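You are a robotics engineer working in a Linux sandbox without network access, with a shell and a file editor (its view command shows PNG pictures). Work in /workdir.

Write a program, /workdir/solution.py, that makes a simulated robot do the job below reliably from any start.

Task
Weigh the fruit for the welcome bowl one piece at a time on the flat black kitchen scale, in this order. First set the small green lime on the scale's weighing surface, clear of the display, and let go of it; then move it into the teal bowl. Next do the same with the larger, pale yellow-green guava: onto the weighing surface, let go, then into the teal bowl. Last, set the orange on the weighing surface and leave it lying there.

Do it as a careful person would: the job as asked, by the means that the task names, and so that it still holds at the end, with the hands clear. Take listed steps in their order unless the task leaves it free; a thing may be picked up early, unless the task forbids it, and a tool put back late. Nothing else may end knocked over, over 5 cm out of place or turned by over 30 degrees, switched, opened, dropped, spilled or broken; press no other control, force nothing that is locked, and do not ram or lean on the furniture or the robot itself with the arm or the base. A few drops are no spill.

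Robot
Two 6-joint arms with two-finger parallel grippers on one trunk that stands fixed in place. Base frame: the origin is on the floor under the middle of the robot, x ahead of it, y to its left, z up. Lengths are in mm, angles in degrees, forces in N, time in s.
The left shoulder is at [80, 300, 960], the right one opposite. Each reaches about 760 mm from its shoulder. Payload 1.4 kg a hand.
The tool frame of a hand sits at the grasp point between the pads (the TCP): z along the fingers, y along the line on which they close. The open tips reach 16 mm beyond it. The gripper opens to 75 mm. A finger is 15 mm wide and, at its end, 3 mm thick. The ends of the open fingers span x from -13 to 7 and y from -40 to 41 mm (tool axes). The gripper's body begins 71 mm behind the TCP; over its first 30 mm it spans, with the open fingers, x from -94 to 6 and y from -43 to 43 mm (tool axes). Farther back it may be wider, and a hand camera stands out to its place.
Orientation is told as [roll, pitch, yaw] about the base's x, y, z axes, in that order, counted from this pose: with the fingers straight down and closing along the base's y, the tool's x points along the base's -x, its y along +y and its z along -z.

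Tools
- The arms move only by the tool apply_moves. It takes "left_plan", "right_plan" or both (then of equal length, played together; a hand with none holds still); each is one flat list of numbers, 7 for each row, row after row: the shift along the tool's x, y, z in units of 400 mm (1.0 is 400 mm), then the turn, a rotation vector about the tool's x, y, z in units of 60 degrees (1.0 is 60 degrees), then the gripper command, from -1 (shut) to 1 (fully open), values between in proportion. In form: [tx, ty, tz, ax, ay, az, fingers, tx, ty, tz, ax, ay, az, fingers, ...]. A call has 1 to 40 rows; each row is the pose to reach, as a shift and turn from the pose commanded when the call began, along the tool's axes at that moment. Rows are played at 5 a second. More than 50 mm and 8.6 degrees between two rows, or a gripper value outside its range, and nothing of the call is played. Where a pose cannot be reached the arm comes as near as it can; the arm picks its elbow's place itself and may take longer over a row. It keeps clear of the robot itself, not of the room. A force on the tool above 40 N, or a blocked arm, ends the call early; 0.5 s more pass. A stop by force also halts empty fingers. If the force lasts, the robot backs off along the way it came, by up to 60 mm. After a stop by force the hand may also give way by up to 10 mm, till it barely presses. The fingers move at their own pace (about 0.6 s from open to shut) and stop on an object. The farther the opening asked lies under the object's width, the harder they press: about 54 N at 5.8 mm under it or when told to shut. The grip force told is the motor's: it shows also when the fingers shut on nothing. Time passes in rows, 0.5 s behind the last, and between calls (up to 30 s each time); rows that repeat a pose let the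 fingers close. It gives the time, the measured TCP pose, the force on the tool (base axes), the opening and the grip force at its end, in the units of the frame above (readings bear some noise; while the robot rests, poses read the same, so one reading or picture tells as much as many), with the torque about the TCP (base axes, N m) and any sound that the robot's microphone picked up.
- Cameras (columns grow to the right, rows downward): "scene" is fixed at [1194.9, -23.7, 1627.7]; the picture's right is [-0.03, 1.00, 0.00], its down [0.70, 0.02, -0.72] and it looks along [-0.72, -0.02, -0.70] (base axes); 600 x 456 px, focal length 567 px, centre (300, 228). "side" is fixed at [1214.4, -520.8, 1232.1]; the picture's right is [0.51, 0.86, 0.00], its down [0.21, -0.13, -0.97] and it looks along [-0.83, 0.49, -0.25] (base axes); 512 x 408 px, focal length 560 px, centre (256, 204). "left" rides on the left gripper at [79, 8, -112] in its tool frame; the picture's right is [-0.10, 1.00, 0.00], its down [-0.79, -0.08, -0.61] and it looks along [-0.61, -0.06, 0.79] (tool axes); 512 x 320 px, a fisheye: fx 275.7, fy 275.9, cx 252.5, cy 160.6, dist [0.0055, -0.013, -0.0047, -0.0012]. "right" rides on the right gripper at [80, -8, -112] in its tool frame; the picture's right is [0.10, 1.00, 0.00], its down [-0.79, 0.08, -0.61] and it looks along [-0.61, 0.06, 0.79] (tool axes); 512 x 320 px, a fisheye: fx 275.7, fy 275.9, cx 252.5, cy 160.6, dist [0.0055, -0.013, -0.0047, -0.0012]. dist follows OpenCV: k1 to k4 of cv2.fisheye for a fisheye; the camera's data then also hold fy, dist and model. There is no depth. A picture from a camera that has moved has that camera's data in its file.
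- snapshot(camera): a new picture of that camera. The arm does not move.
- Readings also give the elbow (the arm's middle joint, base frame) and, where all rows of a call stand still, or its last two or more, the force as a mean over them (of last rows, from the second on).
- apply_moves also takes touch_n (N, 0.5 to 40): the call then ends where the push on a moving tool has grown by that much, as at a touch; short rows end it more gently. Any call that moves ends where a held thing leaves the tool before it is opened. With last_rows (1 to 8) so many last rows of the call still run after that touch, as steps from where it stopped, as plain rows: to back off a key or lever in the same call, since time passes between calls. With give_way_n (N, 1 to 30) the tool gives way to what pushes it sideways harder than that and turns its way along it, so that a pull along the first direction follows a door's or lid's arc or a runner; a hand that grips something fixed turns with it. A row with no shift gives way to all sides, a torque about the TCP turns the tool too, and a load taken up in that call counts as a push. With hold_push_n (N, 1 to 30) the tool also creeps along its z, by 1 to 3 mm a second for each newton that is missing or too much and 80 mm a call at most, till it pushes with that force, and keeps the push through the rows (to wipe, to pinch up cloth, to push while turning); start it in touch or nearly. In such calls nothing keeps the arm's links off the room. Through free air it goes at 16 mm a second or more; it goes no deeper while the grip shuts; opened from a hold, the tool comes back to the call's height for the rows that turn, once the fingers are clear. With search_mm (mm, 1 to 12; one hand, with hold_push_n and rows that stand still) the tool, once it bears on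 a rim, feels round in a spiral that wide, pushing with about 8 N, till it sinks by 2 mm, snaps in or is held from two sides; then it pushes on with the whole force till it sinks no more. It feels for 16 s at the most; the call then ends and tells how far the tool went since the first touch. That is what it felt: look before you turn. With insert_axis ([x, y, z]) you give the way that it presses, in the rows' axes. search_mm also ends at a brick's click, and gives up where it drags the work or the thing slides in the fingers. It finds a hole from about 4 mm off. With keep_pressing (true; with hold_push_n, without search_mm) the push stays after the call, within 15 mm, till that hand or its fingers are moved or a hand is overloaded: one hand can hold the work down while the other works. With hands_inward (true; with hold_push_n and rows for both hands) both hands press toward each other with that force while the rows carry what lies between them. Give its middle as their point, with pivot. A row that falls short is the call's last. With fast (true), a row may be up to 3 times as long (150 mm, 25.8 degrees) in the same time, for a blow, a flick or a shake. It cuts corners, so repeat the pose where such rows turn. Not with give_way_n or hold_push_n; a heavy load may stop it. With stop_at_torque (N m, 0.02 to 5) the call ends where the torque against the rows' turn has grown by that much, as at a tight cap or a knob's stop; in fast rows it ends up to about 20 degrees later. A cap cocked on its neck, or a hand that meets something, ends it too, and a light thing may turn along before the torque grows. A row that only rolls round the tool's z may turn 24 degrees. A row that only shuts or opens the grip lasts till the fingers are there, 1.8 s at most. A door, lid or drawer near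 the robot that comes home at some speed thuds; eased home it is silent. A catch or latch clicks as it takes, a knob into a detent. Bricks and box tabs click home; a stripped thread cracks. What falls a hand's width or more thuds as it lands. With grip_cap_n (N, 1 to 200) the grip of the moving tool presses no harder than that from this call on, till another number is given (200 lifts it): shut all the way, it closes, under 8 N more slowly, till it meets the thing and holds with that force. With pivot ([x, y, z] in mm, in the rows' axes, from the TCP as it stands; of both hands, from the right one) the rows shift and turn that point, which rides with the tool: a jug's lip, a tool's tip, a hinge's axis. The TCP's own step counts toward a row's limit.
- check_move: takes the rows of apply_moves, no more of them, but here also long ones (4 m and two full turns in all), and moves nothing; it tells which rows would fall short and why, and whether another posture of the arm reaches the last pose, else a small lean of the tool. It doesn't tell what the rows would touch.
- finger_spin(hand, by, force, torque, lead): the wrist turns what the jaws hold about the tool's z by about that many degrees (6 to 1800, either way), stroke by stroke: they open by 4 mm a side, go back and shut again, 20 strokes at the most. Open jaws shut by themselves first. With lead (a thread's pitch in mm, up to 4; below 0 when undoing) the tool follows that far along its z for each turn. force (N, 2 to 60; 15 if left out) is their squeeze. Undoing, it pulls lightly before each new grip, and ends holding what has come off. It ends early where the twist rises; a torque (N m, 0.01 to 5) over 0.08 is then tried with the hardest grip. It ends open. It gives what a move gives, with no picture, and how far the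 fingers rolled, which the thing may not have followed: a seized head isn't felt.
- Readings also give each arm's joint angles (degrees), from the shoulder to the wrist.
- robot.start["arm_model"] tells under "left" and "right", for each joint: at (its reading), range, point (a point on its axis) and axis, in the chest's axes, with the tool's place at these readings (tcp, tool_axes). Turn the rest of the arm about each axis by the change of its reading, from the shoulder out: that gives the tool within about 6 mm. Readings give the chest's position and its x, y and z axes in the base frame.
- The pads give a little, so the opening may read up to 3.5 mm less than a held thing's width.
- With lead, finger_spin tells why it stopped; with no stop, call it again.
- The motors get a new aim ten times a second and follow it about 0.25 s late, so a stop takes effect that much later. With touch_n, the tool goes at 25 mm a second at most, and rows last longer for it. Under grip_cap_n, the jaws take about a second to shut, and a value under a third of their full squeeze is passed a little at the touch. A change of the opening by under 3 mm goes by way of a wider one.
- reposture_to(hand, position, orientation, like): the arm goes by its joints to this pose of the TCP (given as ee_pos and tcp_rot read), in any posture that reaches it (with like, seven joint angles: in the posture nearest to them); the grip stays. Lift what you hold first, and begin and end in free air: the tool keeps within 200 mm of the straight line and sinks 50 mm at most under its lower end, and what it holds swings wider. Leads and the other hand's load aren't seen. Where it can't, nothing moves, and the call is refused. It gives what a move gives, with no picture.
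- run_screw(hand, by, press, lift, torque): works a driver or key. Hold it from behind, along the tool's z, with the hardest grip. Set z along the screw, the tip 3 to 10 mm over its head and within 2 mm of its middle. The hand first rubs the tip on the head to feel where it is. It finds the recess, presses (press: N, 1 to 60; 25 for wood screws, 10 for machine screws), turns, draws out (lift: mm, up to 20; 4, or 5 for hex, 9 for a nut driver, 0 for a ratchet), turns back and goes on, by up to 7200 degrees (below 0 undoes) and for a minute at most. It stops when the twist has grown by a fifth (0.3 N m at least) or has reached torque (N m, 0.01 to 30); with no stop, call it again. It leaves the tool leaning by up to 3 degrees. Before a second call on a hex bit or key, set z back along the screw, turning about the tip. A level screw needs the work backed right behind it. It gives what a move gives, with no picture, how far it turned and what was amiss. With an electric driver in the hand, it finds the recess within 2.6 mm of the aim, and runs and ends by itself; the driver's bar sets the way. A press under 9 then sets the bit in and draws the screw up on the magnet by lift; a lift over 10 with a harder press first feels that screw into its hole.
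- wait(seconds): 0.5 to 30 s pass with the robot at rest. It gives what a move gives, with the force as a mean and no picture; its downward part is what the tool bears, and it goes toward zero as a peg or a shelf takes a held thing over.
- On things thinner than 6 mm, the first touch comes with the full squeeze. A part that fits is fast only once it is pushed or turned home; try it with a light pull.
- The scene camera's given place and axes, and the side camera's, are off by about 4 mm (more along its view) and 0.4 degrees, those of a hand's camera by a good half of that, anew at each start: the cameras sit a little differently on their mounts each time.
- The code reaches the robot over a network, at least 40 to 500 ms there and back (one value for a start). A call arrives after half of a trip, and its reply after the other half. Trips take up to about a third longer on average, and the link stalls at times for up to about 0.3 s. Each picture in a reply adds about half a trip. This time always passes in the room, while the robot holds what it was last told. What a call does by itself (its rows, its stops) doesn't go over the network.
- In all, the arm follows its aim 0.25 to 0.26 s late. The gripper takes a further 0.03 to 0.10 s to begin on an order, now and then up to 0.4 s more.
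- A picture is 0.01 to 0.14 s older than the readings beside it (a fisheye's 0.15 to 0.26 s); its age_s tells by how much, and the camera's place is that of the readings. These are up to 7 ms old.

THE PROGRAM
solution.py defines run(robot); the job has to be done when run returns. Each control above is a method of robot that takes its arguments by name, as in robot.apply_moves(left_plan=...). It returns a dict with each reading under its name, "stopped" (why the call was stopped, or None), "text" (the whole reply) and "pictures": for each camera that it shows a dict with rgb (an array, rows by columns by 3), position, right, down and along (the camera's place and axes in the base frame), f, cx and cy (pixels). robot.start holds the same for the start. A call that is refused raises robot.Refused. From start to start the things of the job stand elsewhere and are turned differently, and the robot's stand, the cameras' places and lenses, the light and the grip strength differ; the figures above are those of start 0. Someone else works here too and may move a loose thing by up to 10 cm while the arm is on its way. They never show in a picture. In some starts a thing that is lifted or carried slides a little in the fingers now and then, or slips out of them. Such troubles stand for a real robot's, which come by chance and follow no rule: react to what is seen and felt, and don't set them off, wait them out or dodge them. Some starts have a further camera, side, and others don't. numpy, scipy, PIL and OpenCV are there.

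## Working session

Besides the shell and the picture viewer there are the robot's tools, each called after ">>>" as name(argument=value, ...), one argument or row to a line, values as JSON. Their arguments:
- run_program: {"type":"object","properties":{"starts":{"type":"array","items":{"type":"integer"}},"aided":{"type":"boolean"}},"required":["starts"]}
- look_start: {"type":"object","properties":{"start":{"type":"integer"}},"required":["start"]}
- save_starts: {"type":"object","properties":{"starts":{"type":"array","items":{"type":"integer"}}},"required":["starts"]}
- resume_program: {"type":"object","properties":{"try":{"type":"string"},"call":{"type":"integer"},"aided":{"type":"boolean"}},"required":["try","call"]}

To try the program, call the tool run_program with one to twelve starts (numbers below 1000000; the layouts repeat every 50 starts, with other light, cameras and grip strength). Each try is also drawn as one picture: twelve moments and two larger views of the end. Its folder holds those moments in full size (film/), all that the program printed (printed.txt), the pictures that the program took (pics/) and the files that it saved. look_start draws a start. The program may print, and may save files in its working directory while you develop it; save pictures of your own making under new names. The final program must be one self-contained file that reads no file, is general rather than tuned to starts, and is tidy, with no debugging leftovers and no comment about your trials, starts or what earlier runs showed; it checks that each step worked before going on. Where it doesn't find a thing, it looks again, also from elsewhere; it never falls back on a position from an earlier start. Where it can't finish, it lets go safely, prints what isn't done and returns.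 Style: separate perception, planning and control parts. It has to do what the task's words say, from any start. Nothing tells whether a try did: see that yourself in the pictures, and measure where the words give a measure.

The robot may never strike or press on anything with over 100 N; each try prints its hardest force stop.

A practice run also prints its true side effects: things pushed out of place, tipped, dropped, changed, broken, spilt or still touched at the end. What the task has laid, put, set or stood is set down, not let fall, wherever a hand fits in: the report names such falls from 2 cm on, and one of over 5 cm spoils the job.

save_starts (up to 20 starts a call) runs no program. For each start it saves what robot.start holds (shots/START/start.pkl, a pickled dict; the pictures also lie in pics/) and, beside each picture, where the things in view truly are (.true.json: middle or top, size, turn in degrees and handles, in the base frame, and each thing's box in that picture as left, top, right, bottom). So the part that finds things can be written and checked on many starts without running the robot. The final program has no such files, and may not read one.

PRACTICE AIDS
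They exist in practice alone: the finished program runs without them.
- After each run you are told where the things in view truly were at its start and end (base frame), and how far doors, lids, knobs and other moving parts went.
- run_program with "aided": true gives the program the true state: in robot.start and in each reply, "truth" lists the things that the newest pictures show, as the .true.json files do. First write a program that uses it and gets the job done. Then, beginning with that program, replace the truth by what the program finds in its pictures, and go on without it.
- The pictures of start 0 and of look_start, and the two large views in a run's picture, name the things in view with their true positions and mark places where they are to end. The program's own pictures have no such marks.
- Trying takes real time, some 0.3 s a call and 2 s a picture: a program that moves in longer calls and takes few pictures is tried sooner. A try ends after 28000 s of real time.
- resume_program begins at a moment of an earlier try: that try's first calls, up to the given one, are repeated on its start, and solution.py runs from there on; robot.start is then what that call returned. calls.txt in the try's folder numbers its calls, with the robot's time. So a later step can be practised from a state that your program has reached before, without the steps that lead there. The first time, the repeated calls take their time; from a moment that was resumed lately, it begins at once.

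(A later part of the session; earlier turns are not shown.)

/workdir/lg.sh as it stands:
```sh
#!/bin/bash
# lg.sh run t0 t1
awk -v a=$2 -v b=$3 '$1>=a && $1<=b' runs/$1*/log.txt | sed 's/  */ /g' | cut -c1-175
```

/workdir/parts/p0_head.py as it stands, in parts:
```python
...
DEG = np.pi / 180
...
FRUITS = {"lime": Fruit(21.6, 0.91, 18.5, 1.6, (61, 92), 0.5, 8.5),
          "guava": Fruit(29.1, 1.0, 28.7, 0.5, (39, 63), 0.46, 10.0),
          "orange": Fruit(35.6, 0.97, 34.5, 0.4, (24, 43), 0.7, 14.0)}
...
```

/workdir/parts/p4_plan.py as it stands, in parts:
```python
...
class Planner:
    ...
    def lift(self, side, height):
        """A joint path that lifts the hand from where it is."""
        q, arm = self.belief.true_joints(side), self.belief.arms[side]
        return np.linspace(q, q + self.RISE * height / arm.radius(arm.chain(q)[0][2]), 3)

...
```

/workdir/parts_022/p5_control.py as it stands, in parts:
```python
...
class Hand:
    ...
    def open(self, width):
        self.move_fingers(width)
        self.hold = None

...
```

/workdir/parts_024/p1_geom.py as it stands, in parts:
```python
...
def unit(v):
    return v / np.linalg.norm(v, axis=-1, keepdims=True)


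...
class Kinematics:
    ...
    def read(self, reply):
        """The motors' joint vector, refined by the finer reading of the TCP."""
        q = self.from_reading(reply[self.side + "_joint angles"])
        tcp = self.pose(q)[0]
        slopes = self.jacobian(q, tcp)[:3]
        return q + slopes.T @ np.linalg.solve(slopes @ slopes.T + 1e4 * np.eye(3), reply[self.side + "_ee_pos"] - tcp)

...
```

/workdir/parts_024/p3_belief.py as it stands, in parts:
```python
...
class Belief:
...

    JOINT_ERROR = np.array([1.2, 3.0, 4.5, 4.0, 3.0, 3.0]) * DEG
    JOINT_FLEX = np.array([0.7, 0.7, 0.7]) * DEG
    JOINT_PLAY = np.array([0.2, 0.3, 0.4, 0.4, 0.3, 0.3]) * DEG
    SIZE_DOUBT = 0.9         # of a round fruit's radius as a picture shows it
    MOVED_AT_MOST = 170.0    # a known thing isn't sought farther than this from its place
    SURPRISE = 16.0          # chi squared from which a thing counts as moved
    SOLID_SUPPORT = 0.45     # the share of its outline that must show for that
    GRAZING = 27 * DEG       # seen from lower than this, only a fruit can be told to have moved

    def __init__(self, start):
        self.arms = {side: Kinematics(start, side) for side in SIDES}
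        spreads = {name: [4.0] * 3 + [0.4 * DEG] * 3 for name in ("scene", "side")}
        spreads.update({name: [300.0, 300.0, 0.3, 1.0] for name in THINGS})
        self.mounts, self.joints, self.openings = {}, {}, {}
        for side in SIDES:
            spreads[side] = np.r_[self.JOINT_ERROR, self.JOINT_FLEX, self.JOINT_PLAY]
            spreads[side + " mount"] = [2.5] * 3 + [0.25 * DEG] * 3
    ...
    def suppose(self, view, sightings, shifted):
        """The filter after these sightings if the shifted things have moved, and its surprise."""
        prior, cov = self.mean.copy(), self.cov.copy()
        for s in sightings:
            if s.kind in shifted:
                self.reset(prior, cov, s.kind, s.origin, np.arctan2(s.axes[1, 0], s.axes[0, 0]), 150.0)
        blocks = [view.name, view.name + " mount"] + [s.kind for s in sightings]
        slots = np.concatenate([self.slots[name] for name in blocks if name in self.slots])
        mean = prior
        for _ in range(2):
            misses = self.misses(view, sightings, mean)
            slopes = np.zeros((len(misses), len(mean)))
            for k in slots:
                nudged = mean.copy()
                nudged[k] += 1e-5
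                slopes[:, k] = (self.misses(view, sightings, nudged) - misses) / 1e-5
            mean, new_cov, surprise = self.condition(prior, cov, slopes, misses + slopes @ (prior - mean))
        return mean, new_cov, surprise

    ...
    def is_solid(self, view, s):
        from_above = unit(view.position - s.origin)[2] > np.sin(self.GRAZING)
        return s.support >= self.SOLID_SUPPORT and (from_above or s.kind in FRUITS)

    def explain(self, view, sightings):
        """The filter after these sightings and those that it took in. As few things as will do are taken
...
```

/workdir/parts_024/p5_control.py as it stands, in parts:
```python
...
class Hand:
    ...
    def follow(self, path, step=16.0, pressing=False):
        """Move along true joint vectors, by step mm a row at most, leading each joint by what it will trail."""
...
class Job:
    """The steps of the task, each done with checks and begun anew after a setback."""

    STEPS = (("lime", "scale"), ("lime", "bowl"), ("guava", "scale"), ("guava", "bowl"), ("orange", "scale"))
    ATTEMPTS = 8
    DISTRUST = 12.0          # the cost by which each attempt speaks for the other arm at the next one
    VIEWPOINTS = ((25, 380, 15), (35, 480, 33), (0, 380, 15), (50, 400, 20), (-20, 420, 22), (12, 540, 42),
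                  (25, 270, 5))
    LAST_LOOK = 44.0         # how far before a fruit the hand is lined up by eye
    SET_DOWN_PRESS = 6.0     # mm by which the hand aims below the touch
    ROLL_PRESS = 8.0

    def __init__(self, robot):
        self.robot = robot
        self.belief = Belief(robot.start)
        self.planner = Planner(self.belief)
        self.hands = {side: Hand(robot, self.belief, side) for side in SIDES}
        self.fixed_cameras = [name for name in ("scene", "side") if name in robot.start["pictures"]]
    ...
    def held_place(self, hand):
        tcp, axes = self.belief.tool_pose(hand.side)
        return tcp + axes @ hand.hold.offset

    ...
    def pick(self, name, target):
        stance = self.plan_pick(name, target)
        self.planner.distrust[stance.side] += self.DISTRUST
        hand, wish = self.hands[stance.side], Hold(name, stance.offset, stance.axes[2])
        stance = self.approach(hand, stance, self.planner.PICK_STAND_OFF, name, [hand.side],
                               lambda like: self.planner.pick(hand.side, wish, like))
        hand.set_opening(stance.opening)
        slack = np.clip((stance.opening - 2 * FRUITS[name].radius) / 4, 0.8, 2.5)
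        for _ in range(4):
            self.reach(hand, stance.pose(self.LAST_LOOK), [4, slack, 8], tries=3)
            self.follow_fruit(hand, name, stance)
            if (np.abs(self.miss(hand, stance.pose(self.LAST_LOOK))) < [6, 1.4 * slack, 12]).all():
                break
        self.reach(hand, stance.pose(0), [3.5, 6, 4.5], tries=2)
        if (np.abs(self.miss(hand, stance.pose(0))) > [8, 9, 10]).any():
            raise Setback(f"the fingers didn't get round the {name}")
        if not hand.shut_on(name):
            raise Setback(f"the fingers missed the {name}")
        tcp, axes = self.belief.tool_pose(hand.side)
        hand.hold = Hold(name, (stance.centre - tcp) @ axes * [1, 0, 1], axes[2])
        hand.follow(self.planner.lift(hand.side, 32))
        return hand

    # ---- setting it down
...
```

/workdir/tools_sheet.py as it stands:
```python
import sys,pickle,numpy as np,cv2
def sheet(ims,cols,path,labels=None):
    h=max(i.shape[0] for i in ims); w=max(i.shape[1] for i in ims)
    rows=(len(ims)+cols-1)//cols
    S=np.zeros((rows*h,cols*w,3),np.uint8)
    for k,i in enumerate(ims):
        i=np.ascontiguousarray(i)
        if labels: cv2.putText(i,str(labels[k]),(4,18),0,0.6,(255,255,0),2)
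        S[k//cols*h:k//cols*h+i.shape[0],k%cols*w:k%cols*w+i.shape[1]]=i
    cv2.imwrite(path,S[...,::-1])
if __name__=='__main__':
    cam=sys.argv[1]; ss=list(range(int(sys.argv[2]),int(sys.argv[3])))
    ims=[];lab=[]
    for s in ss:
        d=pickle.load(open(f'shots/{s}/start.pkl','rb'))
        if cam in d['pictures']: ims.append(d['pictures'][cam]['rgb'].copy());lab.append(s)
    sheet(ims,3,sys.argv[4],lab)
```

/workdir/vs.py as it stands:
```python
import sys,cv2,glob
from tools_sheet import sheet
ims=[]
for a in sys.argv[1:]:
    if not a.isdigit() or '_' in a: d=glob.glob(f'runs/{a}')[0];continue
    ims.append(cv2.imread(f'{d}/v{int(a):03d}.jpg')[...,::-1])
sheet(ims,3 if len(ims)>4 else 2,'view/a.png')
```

View /workdir/view/a.png

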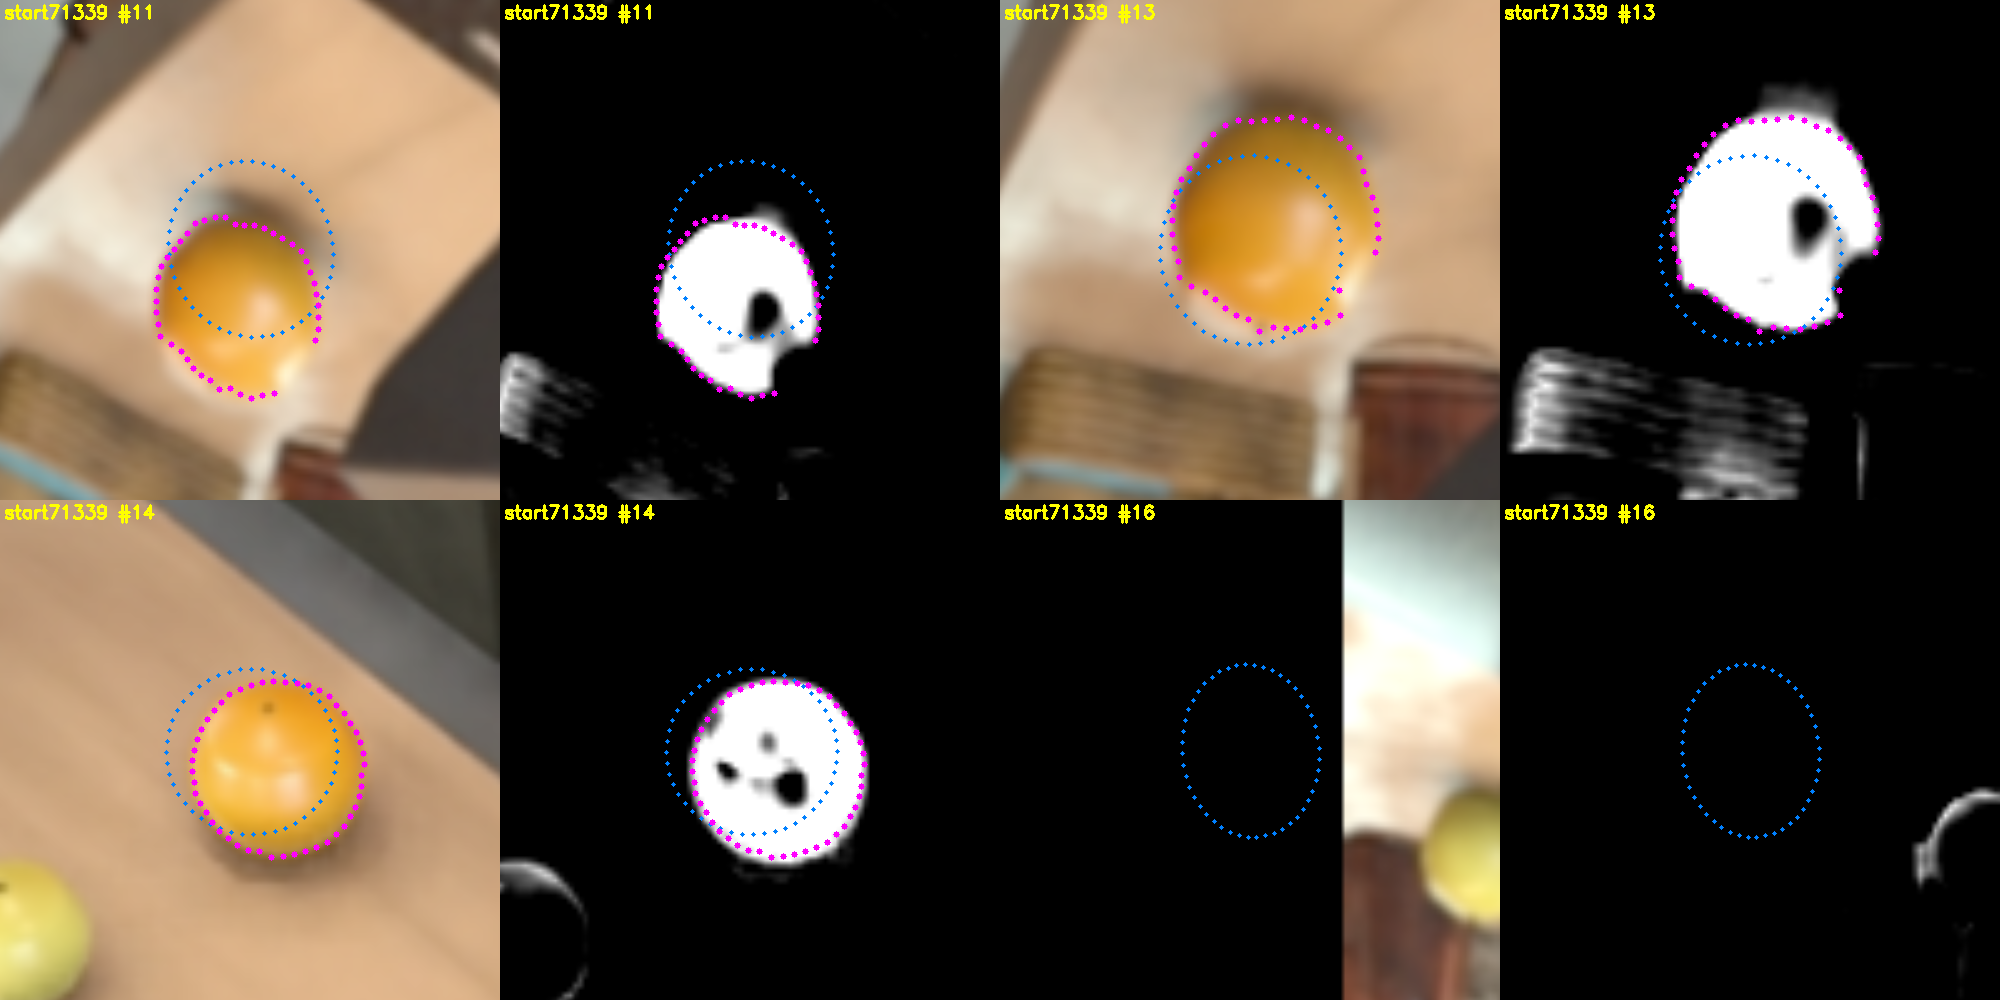

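```bash
cd /workdir && python3 - <<'E'
p='parts/p3_belief.py';s=open(p).read()
old='''    GRAZING = 27 * DEG       # seen from lower than this, only a fruit can be told to have moved
'''
new='''    GRAZING = 27 * DEG       # seen from lower than this, only a fruit close by can be told to have moved
    CLOSE_BY = 300.0
'''
assert old in s;s=s.replace(old,new)
old='''        from_above = unit(view.position - s.origin)[2] > np.sin(self.GRAZING)
        return s.support >= self.SOLID_SUPPORT and (from_above or s.kind in FRUITS)
'''
new='''        from_above = unit(view.position - s.origin)[2] > np.sin(self.GRAZING)
        close_fruit = s.kind in FRUITS and np.linalg.norm(view.position - s.origin) < self.CLOSE_BY
        return s.support >= self.SOLID_SUPPORT and (from_above or close_fruit)
'''
assert old in s;s=s.replace(old,new);open(p,'w').write(s)
E
time python3 chain.py new 025 2>&1 | tail -20
```

```text
lime grasp n 24 rms 1.4 top [1.6 1.6 1.7 2.1 3.2] | all seen 98 >6: 0 >10: 0 | near unseen 0
guava grasp n 24 rms 3.4 top [ 2.9  3.3  3.4  3.5 14.4] | all seen 266 >6: 2 >10: 2 | near unseen 0
orange grasp n 14 rms 1.8 top [2.2 2.2 2.3 2.7 2.8] | all seen 303 >6: 0 >10: 0 | near unseen 7
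025_start128802 56 right guava True [ 11.3 -10.1  -0.4] False True counter 15 0.94
025_start128802 58 right guava True [  9.4 -10.9  -0.3] True True counter 2 0.73
real	2m55.935s
user	5m28.217s
sys	0m0.987s
```

```bash
cd /workdir && grep -E "#(5[1-9]|6[0-5]) |STANCE|stance" runs/025_start128802/log.txt | sed -n '/#51/,$p' | sed 's/  */ /g' | cut -c1-170 | head -24; python3 vs.py 025_start128802 54 56 58 64
```

```text
[ WARN:0@0.012] global loadsave.cpp:275 findDecoder imread_('runs/025_start128802/v054.jpg'): can't open/read file: check file path/integrity
Traceback (most recent call last):
  File "/workdir/vs.py", line 6, in <module>
    ims.append(cv2.imread(f'{d}/v{int(a):03d}.jpg')[...,::-1])
               ~~~~~~~~~~~~~~~~~~~~~~~~~~~~~~~~~~~~^^^^^^^^^^
TypeError: 'NoneType' object is not subscriptable
```

View /workdir/view/a.png

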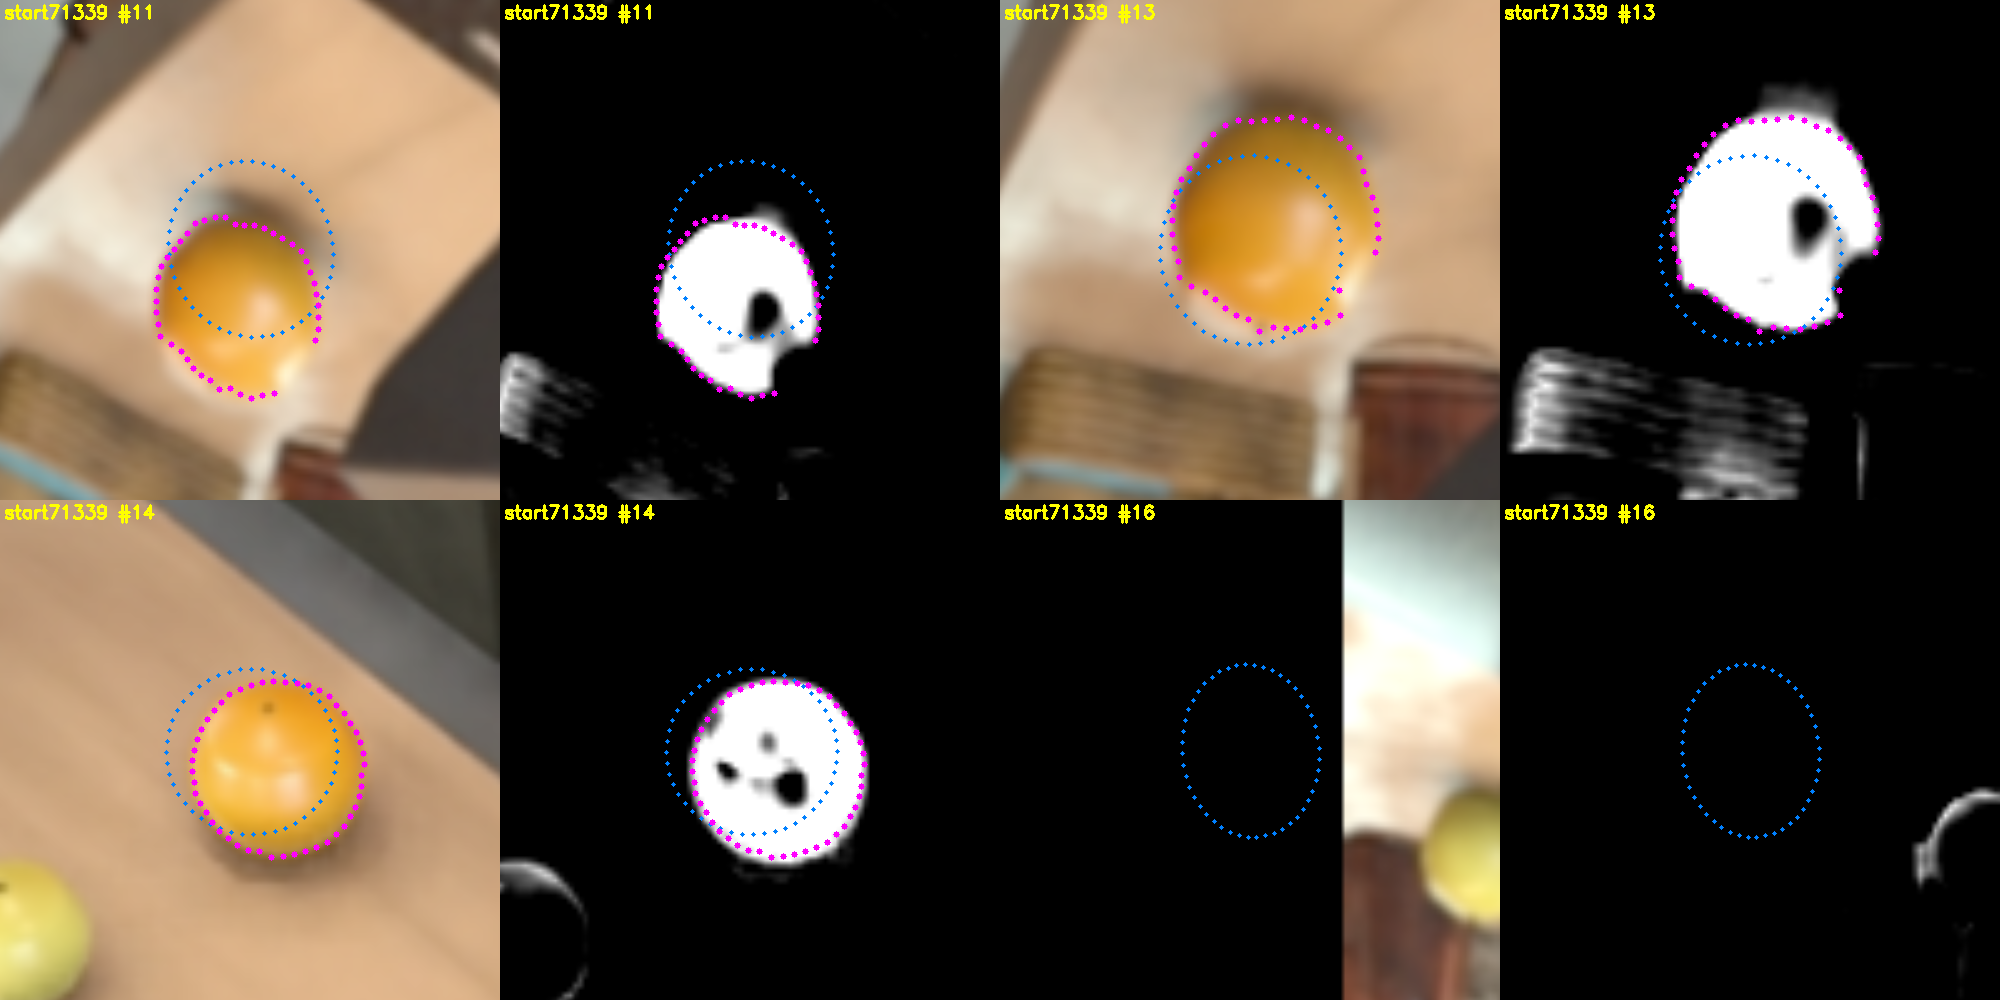

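```bash
cd /workdir && ./lg.sh 025_start128802 100 150 | grep -v "reached" | head -26; python3 vs.py 025_start128802 56 58
```

```text
 104.0 #54 moved 387 miss [ 3.5 -0.4 -0.4] lag [-0.1 0.4 -0.1 -0.1 -0.3 -0.4] w51.1 
 108.3 #55 moved 376 miss [-1.2 2.4 -0.5] lag [-0.2 -1. 1.1 0.1 0.2 0.3] w75.0 
 108.3 #56 look right scale[0,-1] bowl*[1,-2] bottle*[2,-1] lime[-5,-1,-3] guava*[8,-12,0] orange[-1,-1,1]
 108.3 STANCE right at [ 747.5 -218. 903.7] tilt56 yaw-4 roll-17 bend21 off[-2.6 0. 2.8] way[-0.7 -0.1 0.7] c28
 111.8 #57 moved 62 miss [-2.6 0.5 -1.3] lag [-0.1 -0.9 0.9 -0.8 -0.3 0.2] w75.0 
 111.8 #58 look right scale[0,-1] bowl[1,-2] bottle[2,-1] lime[-5,-1,-3] guava*[7,-12,0] orange[-1,-1,1]
 114.5 #59 moved 44 miss [0.9 2.1 2.4] lag [-0.2 -0.6 0.3 -0.4 -0.2 -0.1] w75.0 
 118.4 #61 shut 53.8 3.9
 120.0 #62 moved 32 miss [ 7.9 0.3 28. ] lag [-0. 1.9 0.7 0.8 0.1 -0.1] w53.8 
 120.0 == put scale [-6.7 0. 1.6]
 120.0 stance right at [500.4 -9. 921.7] tilt46 yaw1 roll-5 bend82 off[-6.7 0. 1.6] way[-0.1 -0.1 1. ] c-0
 125.7 #63 moved 323 miss [ 1.4 1.1 -4. ] lag [-0.2 -0. 0.5 1. -0.2 -0.1] w53.8 
 125.7 #64 look scene scale*[0,-1] bowl*[1,-2] bottle*[2,-1] lime*[-5,-1,-3] orange*[-1,-1,1]
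 125.7 #65 look right scale*[0,-1] bowl*[1,-2] bottle[2,-1] lime[-5,-1,-3] orange[-1,-1,1]
 125.7 STANCE right at [500.2 -8.9 921.7] tilt46 yaw1 roll-4 bend81 off[-6.7 0. 1.6] way[-0.1 -0.1 1. ] c-0
 129.7 #66 moved 39 miss [-0.3 -1.8 -3.8] lag [ 0. -0.3 0.1 1.4 -0.1 -0.3] w53.8 
 131.3 #67 moved 26 miss [-4.7 -0. -7.3] lag [ 0.3 -0.5 -0.2 1. 0.4 -0.4] w53.8 PRESS
 132.8 #68 open 73.7
 135.0 #69 moved 63 miss [ -6.4 -0.2 -10.3] lag [-0.1 0.8 0.4 -0.2 -0. -0. ] w73.7 
 136.7 #71 look right scale*[1,-1] bowl*[1,-2] bottle[2,-1] lime[-4,-1,-3] guava*[1,0,0] orange[-1,-1,0]
 139.4 #73 look right scale*[1,-1] bowl*[1,-2] bottle[2,-1] lime[-4,-1,-3] guava*[0,-1,0] orange[-1,-1,0]
 139.4 rests on scale [487.9 -11.8 921.7]
 139.4 ==== TRANSFER guava bowl
 139.4 find guava scale bowl
 139.4 #74 look scene scale*[1,-1] bowl*[1,-2] bottle*[2,-1] lime*[-4,-1,-3] guava*[1,0,-1] orange*[-1,-1,1]
 139.4 == pick guava bowl
```

View /workdir/view/a.png

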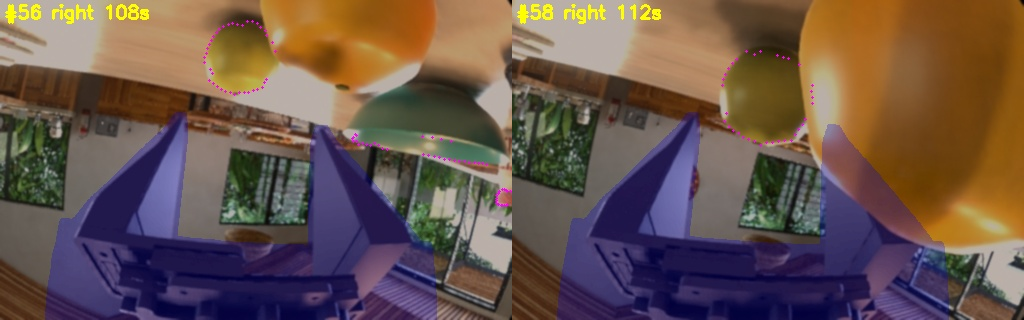

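```bash
cd /workdir && python3 - <<'E'
p='parts/p5_control.py';s=open(p).read()
old='''        hand.follow(self.planner.lift(hand.side, 32))
        return hand
'''
new='''        for _ in range(2):
            if self.held_place(hand)[2] < stance.centre[2] + self.LIFT / 2:
                hand.follow(self.planner.lift(hand.side, self.LIFT))
        return hand
'''
assert old in s;s=s.replace(old,new)
old='''    SET_DOWN_PRESS = 6.0 '''
new='''    LIFT = 32.0              # before a fruit is carried off
    SET_DOWN_PRESS = 6.0 '''
assert old in s;s=s.replace(old,new);open(p,'w').write(s)
E
./build.sh && python3 mock.py 2 | cut -c1-200
```

```text
1752 lines
Done: the lime and the guava are weighed and in the bowl, and the orange lies on the scale.
2 16s 116 l put lime scale fall-7; l put lime bowl fall28; r put guava scale fall-6; l put guava bowl fall20; r put orange scale fall-6 
    {26: (1, 'surf', [4, -22, 13]), 27: (1, 'surf', [4, -31, 13]), 46: (1, 'bowl', [4, 24, -14]), 47: (0, 'bowl', [4, -32, -28])}
```

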